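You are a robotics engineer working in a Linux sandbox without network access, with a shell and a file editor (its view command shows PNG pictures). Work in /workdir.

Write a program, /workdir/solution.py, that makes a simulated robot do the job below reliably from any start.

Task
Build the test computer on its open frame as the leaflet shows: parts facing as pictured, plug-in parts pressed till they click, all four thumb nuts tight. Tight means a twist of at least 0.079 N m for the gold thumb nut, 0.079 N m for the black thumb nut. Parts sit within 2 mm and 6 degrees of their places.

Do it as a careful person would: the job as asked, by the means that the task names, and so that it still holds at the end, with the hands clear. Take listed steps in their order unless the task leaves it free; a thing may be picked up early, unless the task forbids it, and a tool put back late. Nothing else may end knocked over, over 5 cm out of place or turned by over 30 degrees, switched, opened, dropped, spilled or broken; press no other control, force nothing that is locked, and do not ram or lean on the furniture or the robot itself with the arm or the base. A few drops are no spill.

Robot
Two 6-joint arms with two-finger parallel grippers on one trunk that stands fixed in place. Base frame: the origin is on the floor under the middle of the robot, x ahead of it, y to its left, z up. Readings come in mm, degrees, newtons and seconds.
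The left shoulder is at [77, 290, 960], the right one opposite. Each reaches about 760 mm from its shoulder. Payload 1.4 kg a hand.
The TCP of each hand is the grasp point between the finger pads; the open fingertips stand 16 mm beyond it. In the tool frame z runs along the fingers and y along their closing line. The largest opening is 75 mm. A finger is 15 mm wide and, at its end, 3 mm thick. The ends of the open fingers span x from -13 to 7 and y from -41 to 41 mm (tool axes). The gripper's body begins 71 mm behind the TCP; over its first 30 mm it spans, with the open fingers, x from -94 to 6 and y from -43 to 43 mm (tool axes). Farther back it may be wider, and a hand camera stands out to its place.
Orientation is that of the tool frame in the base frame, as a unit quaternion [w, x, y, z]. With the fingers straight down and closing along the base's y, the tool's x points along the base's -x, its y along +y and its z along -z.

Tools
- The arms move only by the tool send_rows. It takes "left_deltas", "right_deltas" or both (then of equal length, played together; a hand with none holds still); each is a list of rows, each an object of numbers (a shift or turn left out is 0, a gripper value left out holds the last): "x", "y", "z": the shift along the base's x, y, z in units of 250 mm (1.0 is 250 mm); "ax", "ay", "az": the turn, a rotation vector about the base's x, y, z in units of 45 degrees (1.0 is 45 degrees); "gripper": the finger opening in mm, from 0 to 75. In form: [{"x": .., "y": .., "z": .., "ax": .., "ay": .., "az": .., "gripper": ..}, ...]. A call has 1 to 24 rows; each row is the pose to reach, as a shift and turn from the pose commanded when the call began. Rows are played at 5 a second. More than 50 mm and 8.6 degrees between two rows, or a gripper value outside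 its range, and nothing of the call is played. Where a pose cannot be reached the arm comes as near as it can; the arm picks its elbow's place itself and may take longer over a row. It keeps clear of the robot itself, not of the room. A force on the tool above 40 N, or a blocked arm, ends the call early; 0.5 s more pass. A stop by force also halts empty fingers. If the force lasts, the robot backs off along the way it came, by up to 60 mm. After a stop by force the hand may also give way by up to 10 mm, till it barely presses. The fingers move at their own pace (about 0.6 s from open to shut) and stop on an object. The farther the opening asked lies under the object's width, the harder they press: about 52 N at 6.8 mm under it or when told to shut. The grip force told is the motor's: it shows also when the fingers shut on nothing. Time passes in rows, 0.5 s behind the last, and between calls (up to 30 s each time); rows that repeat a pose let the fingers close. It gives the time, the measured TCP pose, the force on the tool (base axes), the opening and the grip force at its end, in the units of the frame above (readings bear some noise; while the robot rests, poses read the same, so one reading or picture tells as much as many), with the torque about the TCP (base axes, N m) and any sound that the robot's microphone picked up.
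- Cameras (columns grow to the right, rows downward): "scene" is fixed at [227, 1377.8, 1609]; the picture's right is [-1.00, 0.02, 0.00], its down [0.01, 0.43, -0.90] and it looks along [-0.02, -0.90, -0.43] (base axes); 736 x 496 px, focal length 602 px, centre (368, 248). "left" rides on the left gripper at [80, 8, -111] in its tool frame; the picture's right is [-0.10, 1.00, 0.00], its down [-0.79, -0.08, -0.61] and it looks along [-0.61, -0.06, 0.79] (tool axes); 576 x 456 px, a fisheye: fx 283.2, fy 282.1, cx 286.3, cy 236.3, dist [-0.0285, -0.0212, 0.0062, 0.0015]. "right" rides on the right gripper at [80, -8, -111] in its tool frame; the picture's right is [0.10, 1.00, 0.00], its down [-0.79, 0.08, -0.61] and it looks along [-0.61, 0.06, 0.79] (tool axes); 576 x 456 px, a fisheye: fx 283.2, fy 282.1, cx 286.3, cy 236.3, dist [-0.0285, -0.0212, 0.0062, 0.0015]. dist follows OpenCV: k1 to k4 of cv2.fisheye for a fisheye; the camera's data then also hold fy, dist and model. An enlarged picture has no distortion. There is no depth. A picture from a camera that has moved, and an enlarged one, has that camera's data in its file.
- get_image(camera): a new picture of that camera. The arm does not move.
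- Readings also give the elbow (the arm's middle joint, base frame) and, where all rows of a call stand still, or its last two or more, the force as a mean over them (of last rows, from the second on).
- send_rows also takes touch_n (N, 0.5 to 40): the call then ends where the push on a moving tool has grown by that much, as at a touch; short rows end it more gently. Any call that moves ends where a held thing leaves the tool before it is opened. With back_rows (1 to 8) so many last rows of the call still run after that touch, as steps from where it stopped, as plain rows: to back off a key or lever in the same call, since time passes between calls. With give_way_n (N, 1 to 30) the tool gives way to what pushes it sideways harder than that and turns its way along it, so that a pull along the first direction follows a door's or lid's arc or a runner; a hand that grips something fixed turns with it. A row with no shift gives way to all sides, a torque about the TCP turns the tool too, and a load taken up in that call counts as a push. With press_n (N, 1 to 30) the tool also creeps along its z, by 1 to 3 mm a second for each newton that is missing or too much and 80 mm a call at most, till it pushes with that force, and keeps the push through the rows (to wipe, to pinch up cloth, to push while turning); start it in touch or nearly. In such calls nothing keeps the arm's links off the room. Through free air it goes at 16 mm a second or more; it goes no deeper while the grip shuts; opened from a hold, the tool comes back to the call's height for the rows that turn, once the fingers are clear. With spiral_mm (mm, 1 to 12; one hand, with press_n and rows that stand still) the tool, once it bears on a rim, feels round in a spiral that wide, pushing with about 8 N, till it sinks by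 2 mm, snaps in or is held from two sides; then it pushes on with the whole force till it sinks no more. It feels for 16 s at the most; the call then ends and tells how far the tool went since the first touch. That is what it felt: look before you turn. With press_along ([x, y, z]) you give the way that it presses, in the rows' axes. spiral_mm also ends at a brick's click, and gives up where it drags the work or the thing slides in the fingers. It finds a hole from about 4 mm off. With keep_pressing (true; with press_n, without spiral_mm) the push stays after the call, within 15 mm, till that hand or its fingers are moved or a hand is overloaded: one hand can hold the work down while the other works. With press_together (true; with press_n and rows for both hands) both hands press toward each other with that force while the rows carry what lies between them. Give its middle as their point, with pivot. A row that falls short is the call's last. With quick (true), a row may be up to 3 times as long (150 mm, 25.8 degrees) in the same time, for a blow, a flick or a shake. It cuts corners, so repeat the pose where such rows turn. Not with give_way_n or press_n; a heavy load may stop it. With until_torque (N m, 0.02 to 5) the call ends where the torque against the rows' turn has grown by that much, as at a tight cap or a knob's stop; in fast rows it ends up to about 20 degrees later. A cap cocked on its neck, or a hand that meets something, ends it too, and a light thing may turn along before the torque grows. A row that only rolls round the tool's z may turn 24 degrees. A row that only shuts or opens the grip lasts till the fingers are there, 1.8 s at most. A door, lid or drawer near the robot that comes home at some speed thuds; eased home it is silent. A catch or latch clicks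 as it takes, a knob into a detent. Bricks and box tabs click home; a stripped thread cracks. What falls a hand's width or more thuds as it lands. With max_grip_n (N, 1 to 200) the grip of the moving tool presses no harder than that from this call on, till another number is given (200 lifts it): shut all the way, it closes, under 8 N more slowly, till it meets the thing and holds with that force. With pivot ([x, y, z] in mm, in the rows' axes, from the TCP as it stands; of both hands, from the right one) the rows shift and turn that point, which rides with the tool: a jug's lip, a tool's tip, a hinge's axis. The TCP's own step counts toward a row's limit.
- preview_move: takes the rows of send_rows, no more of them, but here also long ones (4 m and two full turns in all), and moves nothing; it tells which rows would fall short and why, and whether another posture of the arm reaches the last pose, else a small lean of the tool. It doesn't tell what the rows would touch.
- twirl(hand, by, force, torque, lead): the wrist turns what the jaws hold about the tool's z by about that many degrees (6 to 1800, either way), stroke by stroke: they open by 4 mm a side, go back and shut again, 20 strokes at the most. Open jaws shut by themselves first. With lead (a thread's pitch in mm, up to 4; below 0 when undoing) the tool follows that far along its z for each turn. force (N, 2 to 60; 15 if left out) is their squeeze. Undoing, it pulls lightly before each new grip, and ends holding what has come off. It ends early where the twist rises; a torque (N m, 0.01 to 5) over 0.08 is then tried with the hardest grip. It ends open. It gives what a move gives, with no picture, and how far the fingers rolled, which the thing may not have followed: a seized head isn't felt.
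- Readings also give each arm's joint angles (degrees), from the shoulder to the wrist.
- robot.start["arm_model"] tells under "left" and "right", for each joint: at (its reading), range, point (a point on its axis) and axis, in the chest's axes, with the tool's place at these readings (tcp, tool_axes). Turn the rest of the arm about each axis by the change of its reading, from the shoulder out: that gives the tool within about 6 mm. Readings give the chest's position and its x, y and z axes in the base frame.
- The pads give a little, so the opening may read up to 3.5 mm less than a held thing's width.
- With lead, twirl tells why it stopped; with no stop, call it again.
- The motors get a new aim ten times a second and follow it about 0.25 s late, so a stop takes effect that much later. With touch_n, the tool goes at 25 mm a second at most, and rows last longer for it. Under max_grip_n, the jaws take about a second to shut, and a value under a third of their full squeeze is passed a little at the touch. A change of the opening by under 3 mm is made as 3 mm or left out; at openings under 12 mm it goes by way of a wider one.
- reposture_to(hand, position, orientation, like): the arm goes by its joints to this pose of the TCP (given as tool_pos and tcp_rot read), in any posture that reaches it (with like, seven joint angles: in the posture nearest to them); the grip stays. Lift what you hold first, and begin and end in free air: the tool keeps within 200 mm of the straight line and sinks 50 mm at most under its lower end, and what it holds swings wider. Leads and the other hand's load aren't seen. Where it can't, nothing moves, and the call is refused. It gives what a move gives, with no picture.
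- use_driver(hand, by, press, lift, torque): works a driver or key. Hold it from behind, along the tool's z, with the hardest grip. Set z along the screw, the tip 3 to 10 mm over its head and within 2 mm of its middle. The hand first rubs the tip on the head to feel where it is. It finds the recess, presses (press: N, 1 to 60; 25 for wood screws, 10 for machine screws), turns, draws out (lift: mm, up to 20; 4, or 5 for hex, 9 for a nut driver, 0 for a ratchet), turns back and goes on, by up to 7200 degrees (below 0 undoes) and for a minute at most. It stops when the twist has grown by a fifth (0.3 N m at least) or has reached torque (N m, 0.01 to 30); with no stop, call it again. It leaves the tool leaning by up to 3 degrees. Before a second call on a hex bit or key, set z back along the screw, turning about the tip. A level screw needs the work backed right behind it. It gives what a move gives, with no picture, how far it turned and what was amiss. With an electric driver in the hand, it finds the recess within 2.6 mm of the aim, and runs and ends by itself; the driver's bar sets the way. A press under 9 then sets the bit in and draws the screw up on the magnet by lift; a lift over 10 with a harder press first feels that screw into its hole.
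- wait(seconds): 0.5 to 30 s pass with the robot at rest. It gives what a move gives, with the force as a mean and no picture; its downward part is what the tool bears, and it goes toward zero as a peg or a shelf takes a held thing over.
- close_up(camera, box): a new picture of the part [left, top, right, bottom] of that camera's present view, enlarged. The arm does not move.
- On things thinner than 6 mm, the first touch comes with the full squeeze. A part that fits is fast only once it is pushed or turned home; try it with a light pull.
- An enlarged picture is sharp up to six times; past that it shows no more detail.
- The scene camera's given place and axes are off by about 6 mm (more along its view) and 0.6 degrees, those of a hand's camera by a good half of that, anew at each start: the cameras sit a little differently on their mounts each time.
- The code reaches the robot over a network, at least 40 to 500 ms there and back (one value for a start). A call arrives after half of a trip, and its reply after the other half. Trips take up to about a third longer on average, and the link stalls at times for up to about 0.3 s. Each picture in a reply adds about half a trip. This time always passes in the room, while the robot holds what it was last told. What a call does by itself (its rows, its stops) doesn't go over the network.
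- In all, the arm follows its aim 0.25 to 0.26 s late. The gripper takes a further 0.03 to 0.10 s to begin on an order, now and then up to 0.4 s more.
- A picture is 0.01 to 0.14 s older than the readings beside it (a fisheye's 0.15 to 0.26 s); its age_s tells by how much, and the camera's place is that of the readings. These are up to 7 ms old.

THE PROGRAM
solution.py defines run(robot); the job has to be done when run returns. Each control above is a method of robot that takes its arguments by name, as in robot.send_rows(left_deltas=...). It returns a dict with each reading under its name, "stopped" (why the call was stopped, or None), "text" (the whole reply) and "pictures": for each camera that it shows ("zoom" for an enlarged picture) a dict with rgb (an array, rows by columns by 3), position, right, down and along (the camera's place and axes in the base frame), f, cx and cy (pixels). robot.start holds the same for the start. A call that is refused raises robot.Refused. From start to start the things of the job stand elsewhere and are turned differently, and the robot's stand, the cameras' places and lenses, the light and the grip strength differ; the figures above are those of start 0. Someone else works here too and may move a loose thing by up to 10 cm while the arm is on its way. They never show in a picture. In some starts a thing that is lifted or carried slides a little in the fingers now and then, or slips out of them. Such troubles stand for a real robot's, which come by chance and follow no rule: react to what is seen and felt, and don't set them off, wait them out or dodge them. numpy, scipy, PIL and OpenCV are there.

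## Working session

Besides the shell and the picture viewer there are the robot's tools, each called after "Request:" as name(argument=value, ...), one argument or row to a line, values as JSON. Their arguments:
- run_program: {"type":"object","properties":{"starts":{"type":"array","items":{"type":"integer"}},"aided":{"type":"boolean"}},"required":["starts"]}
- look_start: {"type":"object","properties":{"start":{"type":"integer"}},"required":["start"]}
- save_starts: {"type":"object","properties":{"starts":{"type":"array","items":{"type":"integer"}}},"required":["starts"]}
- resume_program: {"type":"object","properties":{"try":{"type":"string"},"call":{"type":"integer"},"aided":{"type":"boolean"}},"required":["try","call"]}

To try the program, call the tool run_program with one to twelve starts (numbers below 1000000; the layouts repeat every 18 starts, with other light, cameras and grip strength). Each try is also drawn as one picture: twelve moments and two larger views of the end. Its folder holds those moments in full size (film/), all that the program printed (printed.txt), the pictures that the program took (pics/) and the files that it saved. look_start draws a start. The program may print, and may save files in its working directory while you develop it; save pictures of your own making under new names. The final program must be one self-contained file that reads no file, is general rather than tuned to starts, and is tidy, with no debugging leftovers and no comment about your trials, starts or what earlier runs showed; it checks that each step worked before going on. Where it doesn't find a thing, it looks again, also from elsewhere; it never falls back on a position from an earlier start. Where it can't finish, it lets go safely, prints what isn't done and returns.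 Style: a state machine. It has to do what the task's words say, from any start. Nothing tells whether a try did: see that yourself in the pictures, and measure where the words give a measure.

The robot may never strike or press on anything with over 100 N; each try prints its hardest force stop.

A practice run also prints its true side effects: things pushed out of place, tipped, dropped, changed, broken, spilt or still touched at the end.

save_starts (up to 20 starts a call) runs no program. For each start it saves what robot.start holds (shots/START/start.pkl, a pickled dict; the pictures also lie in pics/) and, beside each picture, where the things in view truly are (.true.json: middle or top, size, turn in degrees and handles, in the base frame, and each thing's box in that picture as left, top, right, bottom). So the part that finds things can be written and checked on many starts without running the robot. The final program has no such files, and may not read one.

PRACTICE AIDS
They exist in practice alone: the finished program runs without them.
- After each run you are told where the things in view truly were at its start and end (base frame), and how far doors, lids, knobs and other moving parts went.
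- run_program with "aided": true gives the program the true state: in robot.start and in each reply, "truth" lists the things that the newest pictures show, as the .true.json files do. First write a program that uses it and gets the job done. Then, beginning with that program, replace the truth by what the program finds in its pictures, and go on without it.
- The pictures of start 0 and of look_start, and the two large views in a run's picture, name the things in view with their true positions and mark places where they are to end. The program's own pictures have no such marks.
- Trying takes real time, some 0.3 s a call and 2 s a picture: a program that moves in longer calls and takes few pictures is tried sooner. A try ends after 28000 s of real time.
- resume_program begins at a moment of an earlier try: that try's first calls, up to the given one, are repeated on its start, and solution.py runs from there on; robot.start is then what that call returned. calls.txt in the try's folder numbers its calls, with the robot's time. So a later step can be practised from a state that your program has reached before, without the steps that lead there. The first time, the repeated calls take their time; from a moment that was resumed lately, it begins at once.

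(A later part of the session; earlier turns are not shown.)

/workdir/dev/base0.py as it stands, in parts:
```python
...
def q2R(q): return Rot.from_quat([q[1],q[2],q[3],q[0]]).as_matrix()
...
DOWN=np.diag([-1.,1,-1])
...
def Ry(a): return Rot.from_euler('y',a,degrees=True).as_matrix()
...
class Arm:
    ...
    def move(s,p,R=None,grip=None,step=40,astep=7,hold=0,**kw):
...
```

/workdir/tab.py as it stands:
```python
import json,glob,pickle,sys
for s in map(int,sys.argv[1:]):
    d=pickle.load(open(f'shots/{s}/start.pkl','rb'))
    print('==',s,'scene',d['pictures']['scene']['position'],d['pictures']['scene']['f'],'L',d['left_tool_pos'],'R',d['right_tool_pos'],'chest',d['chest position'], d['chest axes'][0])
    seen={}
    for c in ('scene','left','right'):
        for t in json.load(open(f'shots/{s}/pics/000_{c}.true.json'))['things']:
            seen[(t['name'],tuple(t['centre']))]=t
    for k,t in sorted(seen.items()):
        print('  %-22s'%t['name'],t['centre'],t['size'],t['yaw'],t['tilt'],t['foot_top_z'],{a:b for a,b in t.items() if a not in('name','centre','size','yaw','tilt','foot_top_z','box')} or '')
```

Request:
run_program(
  starts=[0],
)

```text
start 0: the program ran to its end; ended at 5 s after 4 calls; force stops 0; side effects: none; picture: runs/005_start0/film.png
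truly, at the start (base frame, mm): open test frame middle [518.0, 145.0, 756.0], turned -87.0 degrees; bare mainboard middle [565.0, 395.0, 776.0], turned -90.0 degrees; desktop processor middle [410.0, 455.0, 758.0], turned -95.0 degrees; contact frame middle [436.0, 363.0, 757.0], turned -90.0 degrees; gold thumb nut middle [363.0, 226.0, 747.0], turned -22.0 degrees; black thumb nut middle [397.0, -7.0, 747.0], turned 172.0 degrees; purple memory module middle [399.0, -110.0, 760.0], turned -90.0 degrees; gold thumb nut middle [361.0, -50.0, 747.0], turned 178.0 degrees; black thumb nut middle [647.0, 142.0, 747.0], turned -165.0 degrees; purple memory module middle [440.0, -110.0, 760.0], turned -90.0 degrees; chipset heat sink middle [366.0, 99.0, 749.0], turned 111.0 degrees; start button module middle [358.0, 32.0, 748.0], turned 87.0 degrees; plug-in power module middle [420.0, -227.0, 763.0], turned -90.0 degrees; tower cooler middle [720.0, -120.0, 767.0], turned 80.0 degrees; cooler fan middle [432.0, -299.0, 755.0], turned -7.0 degrees; slim graphics card middle [565.0, -230.0, 783.0], turned -90.0 degrees
truly, at the end (base frame, mm): open test frame middle [518.0, 145.0, 756.0], turned -87.0 degrees; bare mainboard middle [565.0, 395.0, 776.0], turned -90.0 degrees; desktop processor middle [410.0, 455.0, 758.0], turned -95.0 degrees; contact frame middle [436.0, 363.0, 757.0], turned -90.0 degrees; gold thumb nut middle [363.0, 226.0, 747.0], turned -22.0 degrees; black thumb nut middle [397.0, -7.0, 747.0], turned 172.0 degrees; purple memory module middle [399.0, -110.0, 760.0], turned -90.0 degrees; gold thumb nut middle [361.0, -50.0, 747.0], turned 178.0 degrees; black thumb nut middle [647.0, 142.0, 747.0], turned -165.0 degrees; purple memory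 module middle [440.0, -110.0, 760.0], turned -90.0 degrees; chipset heat sink middle [366.0, 99.0, 749.0], turned 111.0 degrees; start button module middle [358.0, 32.0, 748.0], turned 87.0 degrees; plug-in power module middle [420.0, -227.0, 763.0], turned -90.0 degrees; tower cooler middle [720.0, -120.0, 767.0], turned 80.0 degrees; cooler fan middle [432.0, -299.0, 755.0], turned -7.0 degrees; slim graphics card middle [565.0, -230.0, 783.0], turned -90.0 degrees
[758.2, 190.4, 1097.2] None
```

View /workdir/runs/005_start0/pics/004_left.png

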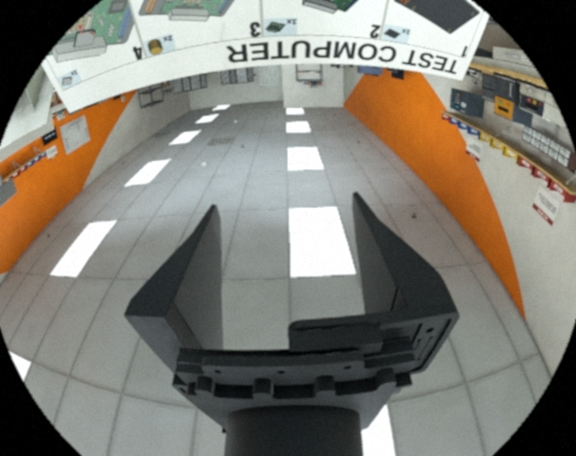

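```bash
cd /workdir; cat dev/base0.py > solution.py; cat >> solution.py <<'E'
from PIL import Image
def run(robot):
    L=Arm(robot,'left')
    r=L.move([450,160,1020],Ry(-40)@DOWN)
    r=L.move([740,190,1000],Ry(-48)@DOWN)
    print(r['left_tool_pos'],r['stopped'])
    r=robot.get_image(camera='left')
    for y in (20,90,160):
        for x in (110,200,290,380):
            r=robot.close_up(camera='left',box=[x,y,x+100,y+80])
E
```

```text
(no output)
```

Request:
run_program(
  starts=[0],
)

```text
start 0: the program ran to its end; ended at 6 s after 15 calls; force stops 0; side effects: none; picture: runs/006_start0/film.png
truly, at the start (base frame, mm): open test frame middle [518.0, 145.0, 756.0], turned -87.0 degrees; bare mainboard middle [565.0, 395.0, 776.0], turned -90.0 degrees; desktop processor middle [410.0, 455.0, 758.0], turned -95.0 degrees; contact frame middle [436.0, 363.0, 757.0], turned -90.0 degrees; gold thumb nut middle [363.0, 226.0, 747.0], turned -22.0 degrees; black thumb nut middle [397.0, -7.0, 747.0], turned 172.0 degrees; purple memory module middle [399.0, -110.0, 760.0], turned -90.0 degrees; gold thumb nut middle [361.0, -50.0, 747.0], turned 178.0 degrees; black thumb nut middle [647.0, 142.0, 747.0], turned -165.0 degrees; purple memory module middle [440.0, -110.0, 760.0], turned -90.0 degrees; chipset heat sink middle [366.0, 99.0, 749.0], turned 111.0 degrees; start button module middle [358.0, 32.0, 748.0], turned 87.0 degrees; plug-in power module middle [420.0, -227.0, 763.0], turned -90.0 degrees; tower cooler middle [720.0, -120.0, 767.0], turned 80.0 degrees; cooler fan middle [432.0, -299.0, 755.0], turned -7.0 degrees; slim graphics card middle [565.0, -230.0, 783.0], turned -90.0 degrees
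truly, at the end (base frame, mm): open test frame middle [518.0, 145.0, 756.0], turned -87.0 degrees; bare mainboard middle [565.0, 395.0, 776.0], turned -90.0 degrees; desktop processor middle [410.0, 455.0, 758.0], turned -95.0 degrees; contact frame middle [436.0, 363.0, 757.0], turned -90.0 degrees; gold thumb nut middle [363.0, 226.0, 747.0], turned -22.0 degrees; black thumb nut middle [397.0, -7.0, 747.0], turned 172.0 degrees; purple memory module middle [399.0, -110.0, 760.0], turned -90.0 degrees; gold thumb nut middle [361.0, -50.0, 747.0], turned 178.0 degrees; black thumb nut middle [647.0, 142.0, 747.0], turned -165.0 degrees; purple memory module middle [440.0, -110.0, 760.0], turned -90.0 degrees; chipset heat sink middle [366.0, 99.0, 749.0], turned 111.0 degrees; start button module middle [358.0, 32.0, 748.0], turned 87.0 degrees; plug-in power module middle [420.0, -227.0, 763.0], turned -90.0 degrees; tower cooler middle [720.0, -120.0, 767.0], turned 80.0 degrees; cooler fan middle [432.0, -299.0, 755.0], turned -7.0 degrees; slim graphics card middle [565.0, -230.0, 783.0], turned -90.0 degrees
[664.5, 180.2, 1012.8] None
```

```bash
cd /workdir; python3 -c "
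from PIL import Image
import glob
f=sorted(glob.glob('runs/006_start0/pics/*zoom.png'))
print(len(f),Image.open(f[0]).size)
W=Image.new('RGB',(4*460,3*365))
for i,n in enumerate(f):
    W.paste(Image.open(n).resize((460,365)),((i%4)*460,(i//4)*365))
W.rotate(180).save('/tmp/a.png')
"; cat runs/006_start0/pics/004_zoom.json
```

```text
12 (576, 576)
{"position": [527.7, 188.8, 1030.7], "right": [0.0657, 0.9955, 0.0688], "down": [0.0791, -0.0739, 0.9941], "along": [0.9947, -0.0599, -0.0836], "f": 759.1, "cx": 805.9, "cy": 990.9, "age_s": 0.22}
```

View /tmp/a.png

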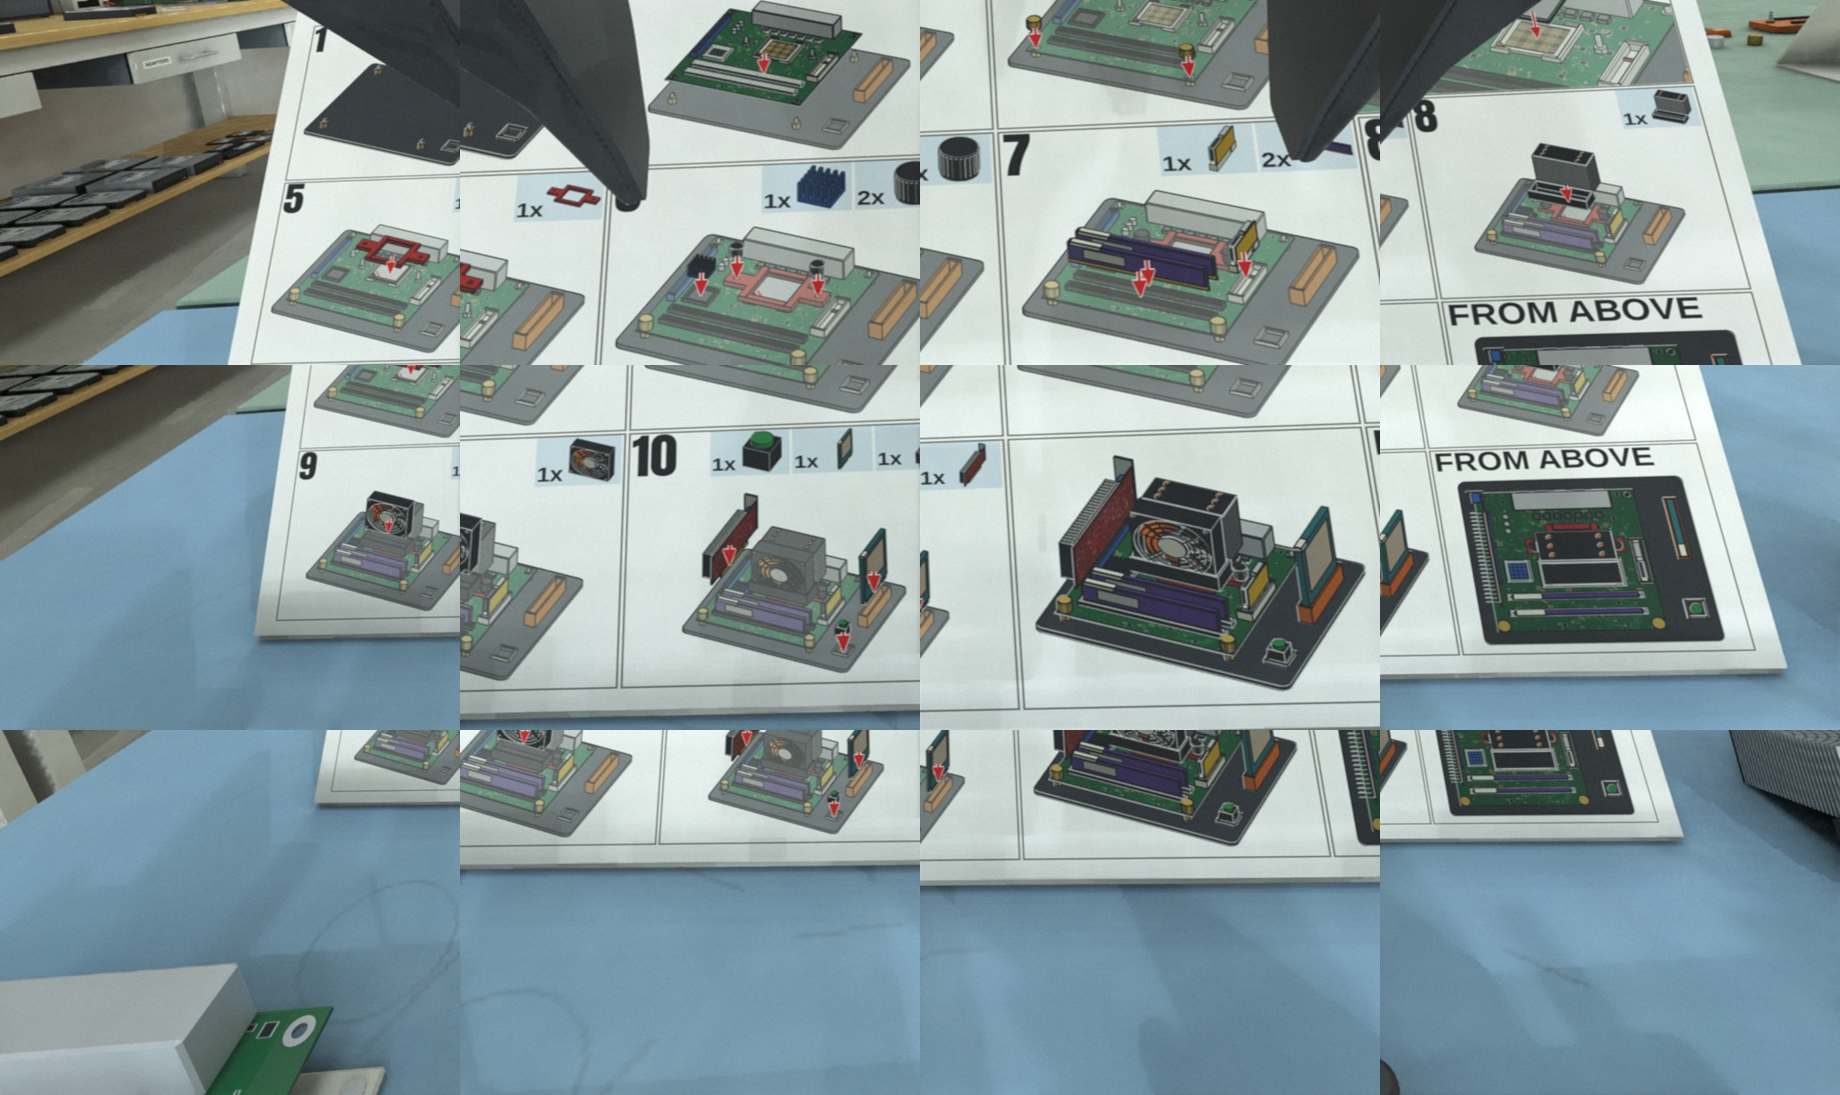

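```bash
cd /workdir; cat dev/base0.py > solution.py; cat >> solution.py <<'E'
from PIL import Image
def run(robot):
    L=Arm(robot,'left')
    r=L.move([450,160,1020],Ry(-40)@DOWN)
    r=L.move([640,190,1000],Ry(-48)@DOWN)
    r=L.move([700,190,1040],Ry(-68)@DOWN)
    r=robot.get_image(camera='left')
    r=L.move([720,160,900],Ry(-48)@DOWN)
    r=robot.get_image(camera='left')
E
```

```text
(no output)
```

Request:
run_program(
  starts=[0],
)

```text
start 0: the program ran to its end; ended at 6 s after 6 calls; force stops 0; side effects: none; picture: runs/007_start0/film.png
truly, at the start (base frame, mm): open test frame middle [518.0, 145.0, 756.0], turned -87.0 degrees; bare mainboard middle [565.0, 395.0, 776.0], turned -90.0 degrees; desktop processor middle [410.0, 455.0, 758.0], turned -95.0 degrees; contact frame middle [436.0, 363.0, 757.0], turned -90.0 degrees; gold thumb nut middle [363.0, 226.0, 747.0], turned -22.0 degrees; black thumb nut middle [397.0, -7.0, 747.0], turned 172.0 degrees; purple memory module middle [399.0, -110.0, 760.0], turned -90.0 degrees; gold thumb nut middle [361.0, -50.0, 747.0], turned 178.0 degrees; black thumb nut middle [647.0, 142.0, 747.0], turned -165.0 degrees; purple memory module middle [440.0, -110.0, 760.0], turned -90.0 degrees; chipset heat sink middle [366.0, 99.0, 749.0], turned 111.0 degrees; start button module middle [358.0, 32.0, 748.0], turned 87.0 degrees; plug-in power module middle [420.0, -227.0, 763.0], turned -90.0 degrees; tower cooler middle [720.0, -120.0, 767.0], turned 80.0 degrees; cooler fan middle [432.0, -299.0, 755.0], turned -7.0 degrees; slim graphics card middle [565.0, -230.0, 783.0], turned -90.0 degrees
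truly, at the end (base frame, mm): open test frame middle [518.0, 145.0, 756.0], turned -87.0 degrees; bare mainboard middle [565.0, 395.0, 776.0], turned -90.0 degrees; desktop processor middle [410.0, 455.0, 758.0], turned -95.0 degrees; contact frame middle [436.0, 363.0, 757.0], turned -90.0 degrees; gold thumb nut middle [363.0, 226.0, 747.0], turned -22.0 degrees; black thumb nut middle [397.0, -7.0, 747.0], turned 172.0 degrees; purple memory module middle [399.0, -110.0, 760.0], turned -90.0 degrees; gold thumb nut middle [361.0, -50.0, 747.0], turned 178.0 degrees; black thumb nut middle [647.0, 142.0, 747.0], turned -165.0 degrees; purple memory module middle [440.0, -110.0, 760.0], turned -90.0 degrees; chipset heat sink middle [366.0, 99.0, 749.0], turned 111.0 degrees; start button module middle [358.0, 32.0, 748.0], turned 87.0 degrees; plug-in power module middle [420.0, -227.0, 763.0], turned -90.0 degrees; tower cooler middle [720.0, -120.0, 767.0], turned 80.0 degrees; cooler fan middle [432.0, -299.0, 755.0], turned -7.0 degrees; slim graphics card middle [565.0, -230.0, 783.0], turned -90.0 degrees
```

```bash
cd /workdir; python3 -c "
from PIL import Image
W=Image.new('RGB',(1152,456))
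W.paste(Image.open('runs/007_start0/pics/004_left.png'),(0,0));W.paste(Image.open('runs/007_start0/pics/006_left.png'),(576,0))
W.save('/tmp/a.png')
"
```

```text
Traceback (most recent call last):
  File "<string>", line 4, in <module>
    W.paste(Image.open('runs/007_start0/pics/004_left.png'),(0,0));W.paste(Image.open('runs/007_start0/pics/006_left.png'),(576,0))
                                                                           ~~~~~~~~~~^^^^^^^^^^^^^^^^^^^^^^^^^^^^^^^^^^^^^
FileNotFoundError: [Errno 2] No such file or directory: 'runs/007_start0/pics/006_left.png'
```

View /tmp/a.png

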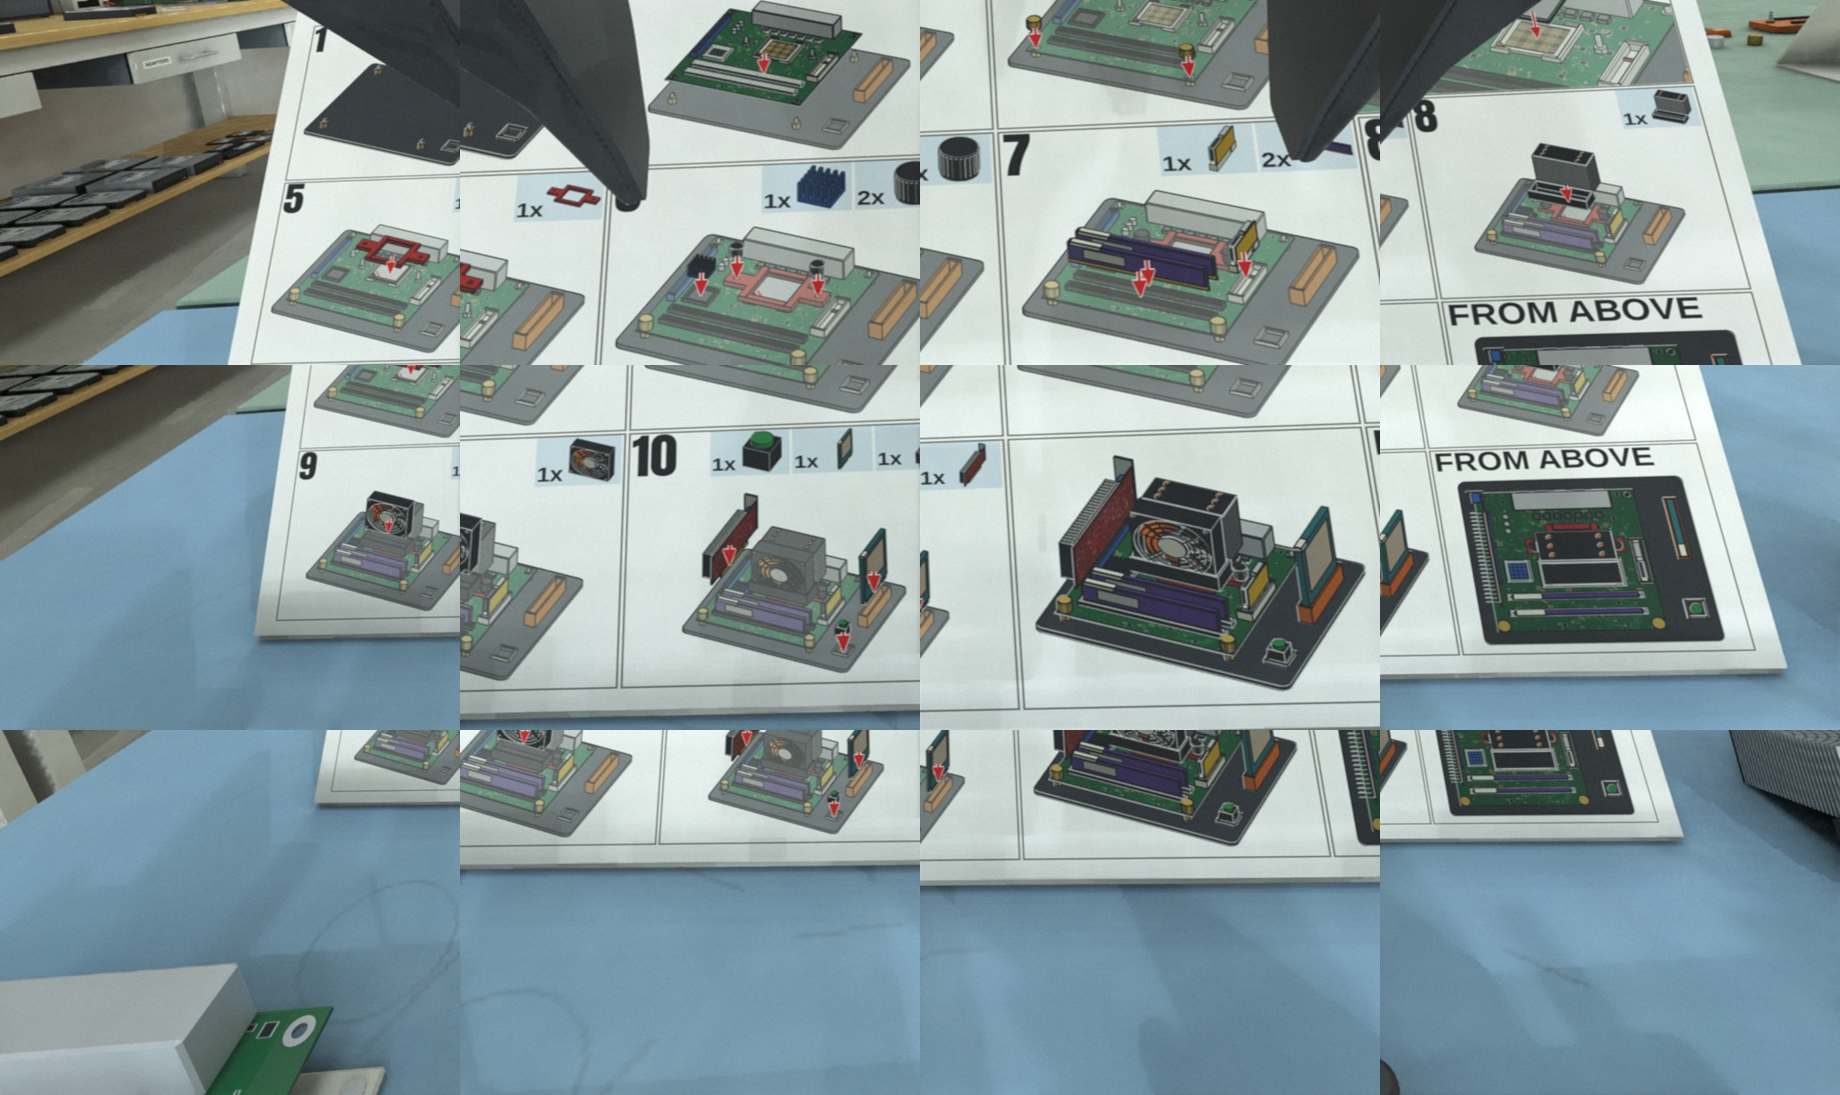

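```bash
cd /workdir; cat > m.py <<'E'
#!/usr/bin/env python3
"""m.py cols width [r] files... -> /tmp/a.png"""
import sys,os
from PIL import Image, ImageDraw
if os.path.exists('/tmp/a.png'): os.remove('/tmp/a.png')
c,w=int(sys.argv[1]),int(sys.argv[2]); f=sys.argv[3:]; rot=f[0]=='r'
if rot: f=f[1:]
I=[Image.open(n).convert('RGB') for n in f]
I=[i.resize((w,round(i.height*w/i.width)),Image.LANCZOS) for i in I]
h=max(i.height for i in I); W=Image.new('RGB',(c*w,h*((len(I)+c-1)//c)))
for k,i in enumerate(I):
    if rot: i=i.rotate(180)
    ImageDraw.Draw(i).text((3,2),os.path.basename(f[k])[:-4],fill=(255,255,0))
    W.paste(i,((k%c)*w,(k//c)*h))
W.save('/tmp/a.png')
E
chmod +x m.py; ls runs/007_start0/pics; ./m.py 2 576 runs/007_start0/pics/00[1-9]_left.png
```

```text
000_left.json
000_left.png
000_right.json
000_right.png
000_scene.json
000_scene.png
004_left.json
004_left.png
007_left.json
007_left.png
```

View /tmp/a.png

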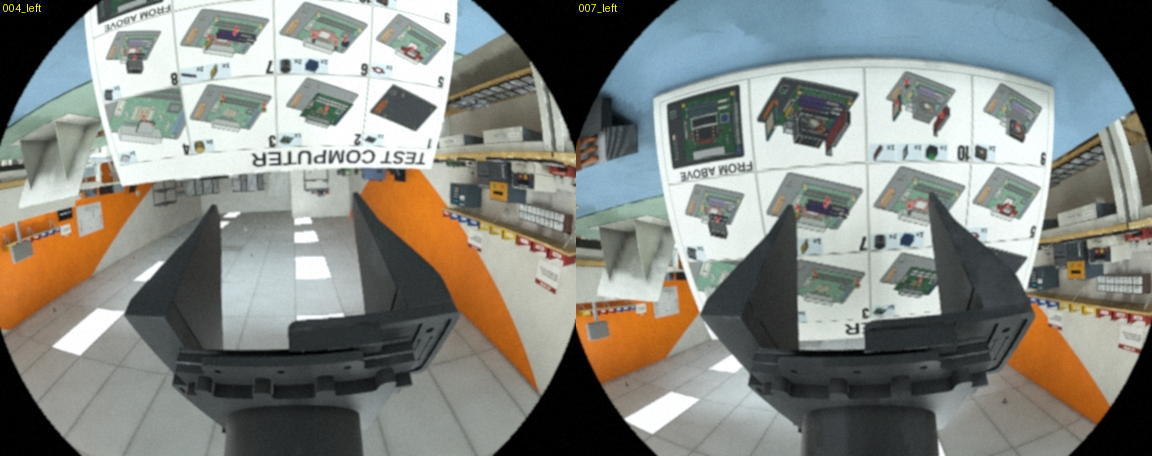

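```bash
cd /workdir; cat dev/base0.py > solution.py; cat >> solution.py <<'E'
from PIL import Image
def run(robot):
    L=Arm(robot,'left')
    r=L.move([450,160,1020],Ry(-40)@DOWN)
    r=L.move([640,190,1000],Ry(-48)@DOWN)
    r=L.move([700,190,1040],Ry(-68)@DOWN)
    def z(u,v,h): robot.close_up(camera='left',box=[u-h,v-h,u+h,v+h])
    z(140,125,42);z(228,115,48);z(323,110,45);z(135,55,36);z(228,40,48);z(410,45,40)
    r=L.move([720,160,900],Ry(-48)@DOWN)
    z(130,125,48);z(235,118,52);z(345,112,50);z(435,120,42);z(140,205,38)
E
```

```text
(no output)
```

Request:
run_program(
  starts=[0],
)

```text
start 0: the program crashed; ended at 5 s after 8 calls; force stops 0; side effects: none; picture: runs/008_start0/film.png
truly, at the start (base frame, mm): open test frame middle [518.0, 145.0, 756.0], turned -87.0 degrees; bare mainboard middle [565.0, 395.0, 776.0], turned -90.0 degrees; desktop processor middle [410.0, 455.0, 758.0], turned -95.0 degrees; contact frame middle [436.0, 363.0, 757.0], turned -90.0 degrees; gold thumb nut middle [363.0, 226.0, 747.0], turned -22.0 degrees; black thumb nut middle [397.0, -7.0, 747.0], turned 172.0 degrees; purple memory module middle [399.0, -110.0, 760.0], turned -90.0 degrees; gold thumb nut middle [361.0, -50.0, 747.0], turned 178.0 degrees; black thumb nut middle [647.0, 142.0, 747.0], turned -165.0 degrees; purple memory module middle [440.0, -110.0, 760.0], turned -90.0 degrees; chipset heat sink middle [366.0, 99.0, 749.0], turned 111.0 degrees; start button module middle [358.0, 32.0, 748.0], turned 87.0 degrees; plug-in power module middle [420.0, -227.0, 763.0], turned -90.0 degrees; tower cooler middle [720.0, -120.0, 767.0], turned 80.0 degrees; cooler fan middle [432.0, -299.0, 755.0], turned -7.0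 degrees; slim graphics card middle [565.0, -230.0, 783.0], turned -90.0 degrees
truly, at the end (base frame, mm): open test frame middle [518.0, 145.0, 756.0], turned -87.0 degrees; bare mainboard middle [565.0, 395.0, 776.0], turned -90.0 degrees; desktop processor middle [410.0, 455.0, 758.0], turned -95.0 degrees; contact frame middle [436.0, 363.0, 757.0], turned -90.0 degrees; gold thumb nut middle [363.0, 226.0, 747.0], turned -22.0 degrees; black thumb nut middle [397.0, -7.0, 747.0], turned 172.0 degrees; purple memory module middle [399.0, -110.0, 760.0], turned -90.0 degrees; gold thumb nut middle [361.0, -50.0, 747.0], turned 178.0 degrees; black thumb nut middle [647.0, 142.0, 747.0], turned -165.0 degrees; purple memory module middle [440.0, -110.0, 760.0], turned -90.0 degrees; chipset heat sink middle [366.0, 99.0, 749.0], turned 111.0 degrees; start button module middle [358.0, 32.0, 748.0], turned 87.0 degrees; plug-in power module middle [420.0, -227.0, 763.0], turned -90.0 degrees; tower cooler middle [720.0, -120.0, 767.0], turned 80.0 degrees; cooler fan middle [432.0, -299.0, 755.0], turned -7.0 degrees; slim graphics card middle [565.0, -230.0, 783.0], turned -90.0 degrees
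Traceback (most recent call last):
  File "solution.py", line 34, in run
    z(140,125,42);z(228,115,48);z(323,110,45);z(135,55,36);z(228,40,48);z(410,45,40)
                                                           ~^^^^^^^^^^^
  File "solution.py", line 33, in z
    def z(u,v,h): robot.close_up(camera='left',box=[u-h,v-h,u+h,v+h])
                  ~~~~~~~~~~~~~~^^^^^^^^^^^^^^^^^^^^^^^^^^^^^^^^^^^^^
Refused: -8 is not a number from 0 to 456
```

```bash
cd /workdir; f=(runs/008_start0/pics/*zoom.png); ./m.py 3 576 r ${f[0]} ${f[4]} ${f[10]} ${f[6]} ${f[7]} ${f[8]}
```

```text
(no output)
```

View /tmp/a.png

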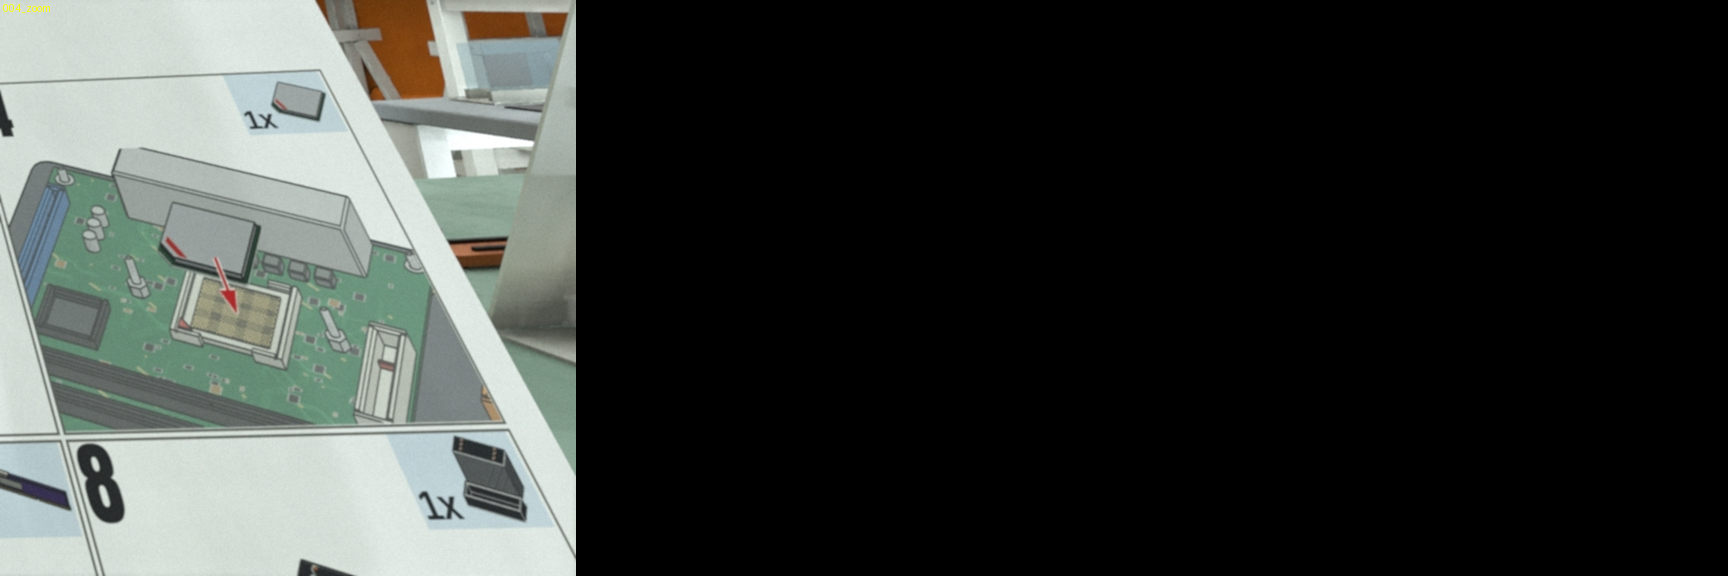

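```bash
cd /workdir; sed -i 's/z(228,40,48)/z(228,45,45)/' solution.py
```

```text
(no output)
```

Request:
run_program(
  starts=[0],
)

```text
start 0: the program ran to its end; ended at 8 s after 15 calls; force stops 0; side effects: none; picture: runs/009_start0/film.png
truly, at the start (base frame, mm): open test frame middle [518.0, 145.0, 756.0], turned -87.0 degrees; bare mainboard middle [565.0, 395.0, 776.0], turned -90.0 degrees; desktop processor middle [410.0, 455.0, 758.0], turned -95.0 degrees; contact frame middle [436.0, 363.0, 757.0], turned -90.0 degrees; gold thumb nut middle [363.0, 226.0, 747.0], turned -22.0 degrees; black thumb nut middle [397.0, -7.0, 747.0], turned 172.0 degrees; purple memory module middle [399.0, -110.0, 760.0], turned -90.0 degrees; gold thumb nut middle [361.0, -50.0, 747.0], turned 178.0 degrees; black thumb nut middle [647.0, 142.0, 747.0], turned -165.0 degrees; purple memory module middle [440.0, -110.0, 760.0], turned -90.0 degrees; chipset heat sink middle [366.0, 99.0, 749.0], turned 111.0 degrees; start button module middle [358.0, 32.0, 748.0], turned 87.0 degrees; plug-in power module middle [420.0, -227.0, 763.0], turned -90.0 degrees; tower cooler middle [720.0, -120.0, 767.0], turned 80.0 degrees; cooler fan middle [432.0, -299.0, 755.0], turned -7.0 degrees; slim graphics card middle [565.0, -230.0, 783.0], turned -90.0 degrees
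truly, at the end (base frame, mm): open test frame middle [518.0, 145.0, 756.0], turned -87.0 degrees; bare mainboard middle [565.0, 395.0, 776.0], turned -90.0 degrees; desktop processor middle [410.0, 455.0, 758.0], turned -95.0 degrees; contact frame middle [436.0, 363.0, 757.0], turned -90.0 degrees; gold thumb nut middle [363.0, 226.0, 747.0], turned -22.0 degrees; black thumb nut middle [397.0, -7.0, 747.0], turned 172.0 degrees; purple memory module middle [399.0, -110.0, 760.0], turned -90.0 degrees; gold thumb nut middle [361.0, -50.0, 747.0], turned 178.0 degrees; black thumb nut middle [647.0, 142.0, 747.0], turned -165.0 degrees; purple memory module middle [440.0, -110.0, 760.0], turned -90.0 degrees; chipset heat sink middle [366.0, 99.0, 749.0], turned 111.0 degrees; start button module middle [358.0, 32.0, 748.0], turned 87.0 degrees; plug-in power module middle [420.0, -227.0, 763.0], turned -90.0 degrees; tower cooler middle [720.0, -120.0, 767.0], turned 80.0 degrees; cooler fan middle [432.0, -299.0, 755.0], turned -7.0 degrees; slim graphics card middle [565.0, -230.0, 783.0], turned -90.0 degrees
```

```bash
cd /workdir; f=(runs/009_start0/pics/*zoom.png); ./m.py 3 576 r ${f[1]} ${f[4]} ${f[10]} ${f[6]} ${f[7]} ${f[8]}
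```

```text
(no output)
```

View /tmp/a.png

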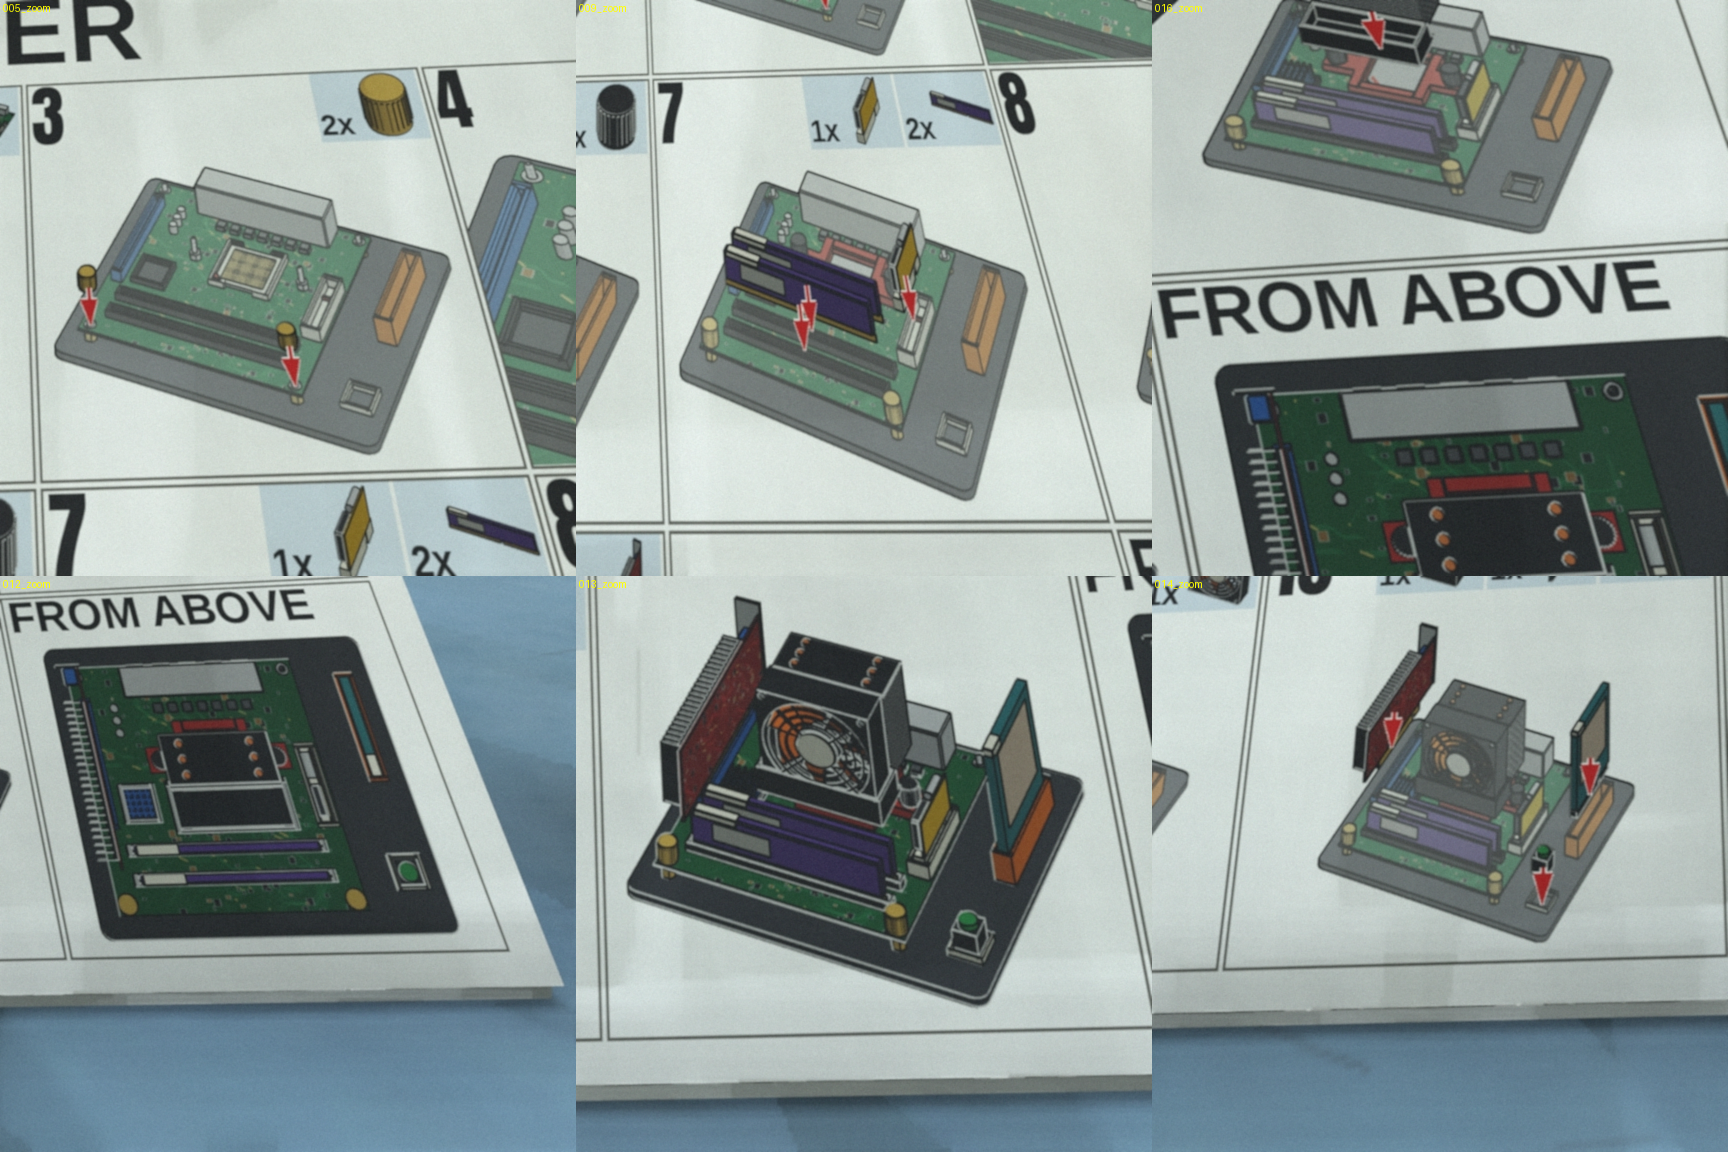

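```bash
cd /workdir
cat dev/base0.py > solution.py; cat >> solution.py <<'E'
def run(robot):
    L=Arm(robot,'left')
    p0=np.array([480,150,880.])
    def show(tag):
        r=L.r; e=np.array(r['left_tool_pos'])-L.p; w=Rot.from_matrix(q2R(r['left_tcp_rot'])@L.R.T).as_rotvec(degrees=True)
        print(tag,'t',r['t'],'pos',(np.array(r['left_tool_pos'])-p0).round(1),'err',e.round(1),w.round(1),'F',r['left_ft_force'],r['left_joint angles'])
    L.move(p0,DOWN); show('arrive')
    L.r=robot.wait(seconds=2); show('wait')
    for ax in range(3):
        for d in [1,2,4,6,8,12,10,8,6,4,0,-4,-8,0]:
            p=p0.copy(); p[ax]+=d; L.move(p); show('%d %3d'%(ax,d))
E
```

```text
(no output)
```

Request:
run_program(
  starts=[0],
)

```text
start 0: the program ran to its end; ended at 39 s after 44 calls; force stops 0; side effects: none; picture: runs/010_start0/film.png
truly, at the start (base frame, mm): open test frame middle [518.0, 145.0, 756.0], turned -87.0 degrees; bare mainboard middle [565.0, 395.0, 776.0], turned -90.0 degrees; desktop processor middle [410.0, 455.0, 758.0], turned -95.0 degrees; contact frame middle [436.0, 363.0, 757.0], turned -90.0 degrees; gold thumb nut middle [363.0, 226.0, 747.0], turned -22.0 degrees; black thumb nut middle [397.0, -7.0, 747.0], turned 172.0 degrees; purple memory module middle [399.0, -110.0, 760.0], turned -90.0 degrees; gold thumb nut middle [361.0, -50.0, 747.0], turned 178.0 degrees; black thumb nut middle [647.0, 142.0, 747.0], turned -165.0 degrees; purple memory module middle [440.0, -110.0, 760.0], turned -90.0 degrees; chipset heat sink middle [366.0, 99.0, 749.0], turned 111.0 degrees; start button module middle [358.0, 32.0, 748.0], turned 87.0 degrees; plug-in power module middle [420.0, -227.0, 763.0],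 turned -90.0 degrees; tower cooler middle [720.0, -120.0, 767.0], turned 80.0 degrees; cooler fan middle [432.0, -299.0, 755.0], turned -7.0 degrees; slim graphics card middle [565.0, -230.0, 783.0], turned -90.0 degrees
truly, at the end (base frame, mm): open test frame middle [518.0, 145.0, 756.0], turned -87.0 degrees; bare mainboard middle [565.0, 395.0, 776.0], turned -90.0 degrees; desktop processor middle [410.0, 455.0, 758.0], turned -95.0 degrees; contact frame middle [436.0, 363.0, 757.0], turned -90.0 degrees; gold thumb nut middle [363.0, 226.0, 747.0], turned -22.0 degrees; black thumb nut middle [397.0, -7.0, 747.0], turned 172.0 degrees; purple memory module middle [399.0, -110.0, 760.0], turned -90.0 degrees; gold thumb nut middle [361.0, -50.0, 747.0], turned 178.0 degrees; black thumb nut middle [647.0, 142.0, 747.0], turned -165.0 degrees; purple memory module middle [440.0, -110.0, 760.0], turned -90.0 degrees; chipset heat sink middle [366.0, 99.0, 749.0], turned 111.0 degrees; start button module middle [358.0, 32.0, 748.0], turned 87.0 degrees; plug-in power module middle [420.0, -227.0, 763.0], turned -90.0 degrees; tower cooler middle [720.0, -120.0, 767.0], turned 80.0 degrees; cooler fan middle [432.0, -299.0, 755.0], turned -7.0 degrees; slim graphics card middle [565.0, -230.0, 783.0], turned -90.0 degrees
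5.9 1.5] err [0.1 1.9 1.5] [-0.2 -0.2 -0.3] F [-0.2, 0.5, -0.5] [17.2, 53.7, 0.0, 48.8, 77.3, 89.8, 16.9]
1   0 t 24.7 pos [0.9 2.1 3.6] err [0.9 2.1 3.6] [-0.3 -0.5 -0.1] F [-2.3, 1.0, -1.0] [17.6, 53.9, 0.0, 47.9, 77.5, 89.8, 17.5]
1  -4 t 25.5 pos [ 0.5 -2.2  3.2] err [0.5 1.8 3.2] [-0.3 -0.5 -0.2] F [-1.9, 1.0, -0.5] [18.1, 54.4, 0.0, 47.1, 78.0, 89.8, 17.9]
1  -8 t 26.3 pos [ 0.4 -5.9  3.7] err [0.4 2.1 3.7] [-0.3 -0.5 -0.2] F [-3.2, 0.6, -0.2] [18.5, 54.9, 0.0, 46.0, 78.6, 89.8, 18.3]
1   0 t 27.1 pos [-1.4 -2.  -1.3] err [-1.4 -2.  -1.3] [-0.1  0.3 -0.3] F [0.6, -1.2, -0.4] [18.2, 54.9, 0.0, 47.2, 78.1, 89.8, 17.9]
2   1 t 27.9 pos [-1.9 -1.8 -1.4] err [-1.9 -1.8 -2.4] [ 0.   0.3 -0.2] F [0.2, 0.2, -0.6] [18.2, 54.9, 0.0, 47.3, 78.2, 89.8, 17.9]
2   2 t 28.7 pos [-1.8 -0.8 -0.9] err [-1.8 -0.8 -2.9] [ 0.   0.5 -0.2] F [0.9, 0.2, -0.7] [18.1, 54.9, 0.0, 47.3, 78.3, 89.8, 17.9]
2   4 t 29.5 pos [-2.6 -0.8  0. ] err [-2.6 -0.8 -4. ] [ 0.   0.6 -0.2] F [-0.2, 0.6, 0.0] [18.1, 54.9, 0.0, 47.1, 78.6, 89.8, 17.9]
2   6 t 30.3 pos [-1.4 -0.8  4.1] err [-1.4 -0.8 -1.9] [-0.1  0.3 -0.2] F [-2.5, 0.3, -0.2] [18.0, 54.8, 0.0, 46.2, 79.3, 89.8, 17.8]
2   8 t 31.2 pos [-2.6 -1.3  5.2] err [-2.6 -1.3 -2.8] [ 0.   0.3 -0.3] F [-2.7, 1.2, -0.6] [18.1, 54.8, 0.0, 46.0, 79.6, 89.8, 17.9]
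2  12 t 32.0 pos [-2.8 -0.6  9.2] err [-2.8 -0.6 -2.8] [ 0.   0.5 -0.2] F [-2.2, 0.9, -1.1] [18.0, 54.7, 0.0, 45.3, 80.5, 89.8, 17.9]
2  10 t 32.9 pos [-1.9 -0.6  7.9] err [-1.9 -0.6 -2.1] [ 0.   0.3 -0.2] F [-0.4, 0.7, -0.6] [18.0, 54.8, 0.0, 45.4, 80.1, 89.8, 17.9]
2   8 t 33.7 pos [-1.1 -1.   6.9] err [-1.1 -1.  -1.1] [-0.1  0.2 -0.2] F [0.9, -1.0, 0.9] [18.0, 54.8, 0.0, 45.6, 79.8, 89.8, 17.9]
2   6 t 34.5 pos [-2.2 -1.   3.3] err [-2.2 -1.  -2.7] [ 0.   0.5 -0.2] F [1.2, -0.7, 0.2] [18.1, 54.9, 0.0, 46.3, 79.2, 89.8, 17.9]
2   4 t 35.3 pos [-1.9 -1.1  1.5] err [-1.9 -1.1 -2.5] [ 0.   0.5 -0.2] F [1.2, 0.0, -1.0] [18.1, 54.9, 0.0, 46.7, 78.8, 89.8, 17.9]
2   0 t 36.1 pos [ 0.  -1.5 -0.3] err [ 0.  -1.5 -0.3] [-0.1  0.1 -0.2] F [1.0, 0.3, -0.3] [18.0, 54.9, 0.0, 47.0, 78.1, 89.8, 17.9]
2  -4 t 36.9 pos [-0.5 -1.4 -5.9] err [-0.5 -1.4 -1.9] [-0.1  0.3 -0.2] F [0.8, -0.4, 0.2] [18.0, 55.0, 0.0, 48.1, 77.1, 89.8, 17.9]
2  -8 t 37.7 pos [ -1.1  -1.1 -10.8] err [-1.1 -1.1 -2.8] [ 0.   0.5 -0.2] F [1.8, -0.3, 0.4] [18.0, 55.1, 0.0, 49.1, 76.2, 89.8, 17.9]
2   0 t 38.5 pos [-2.9 -0.6 -6.5] err [-2.9 -0.6 -6.5] [ 0.1  0.8 -0.2] F [-0.2, 0.0, -0.2] [18.0, 54.9, 0.0, 48.4, 77.4, 89.8, 17.9]
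```

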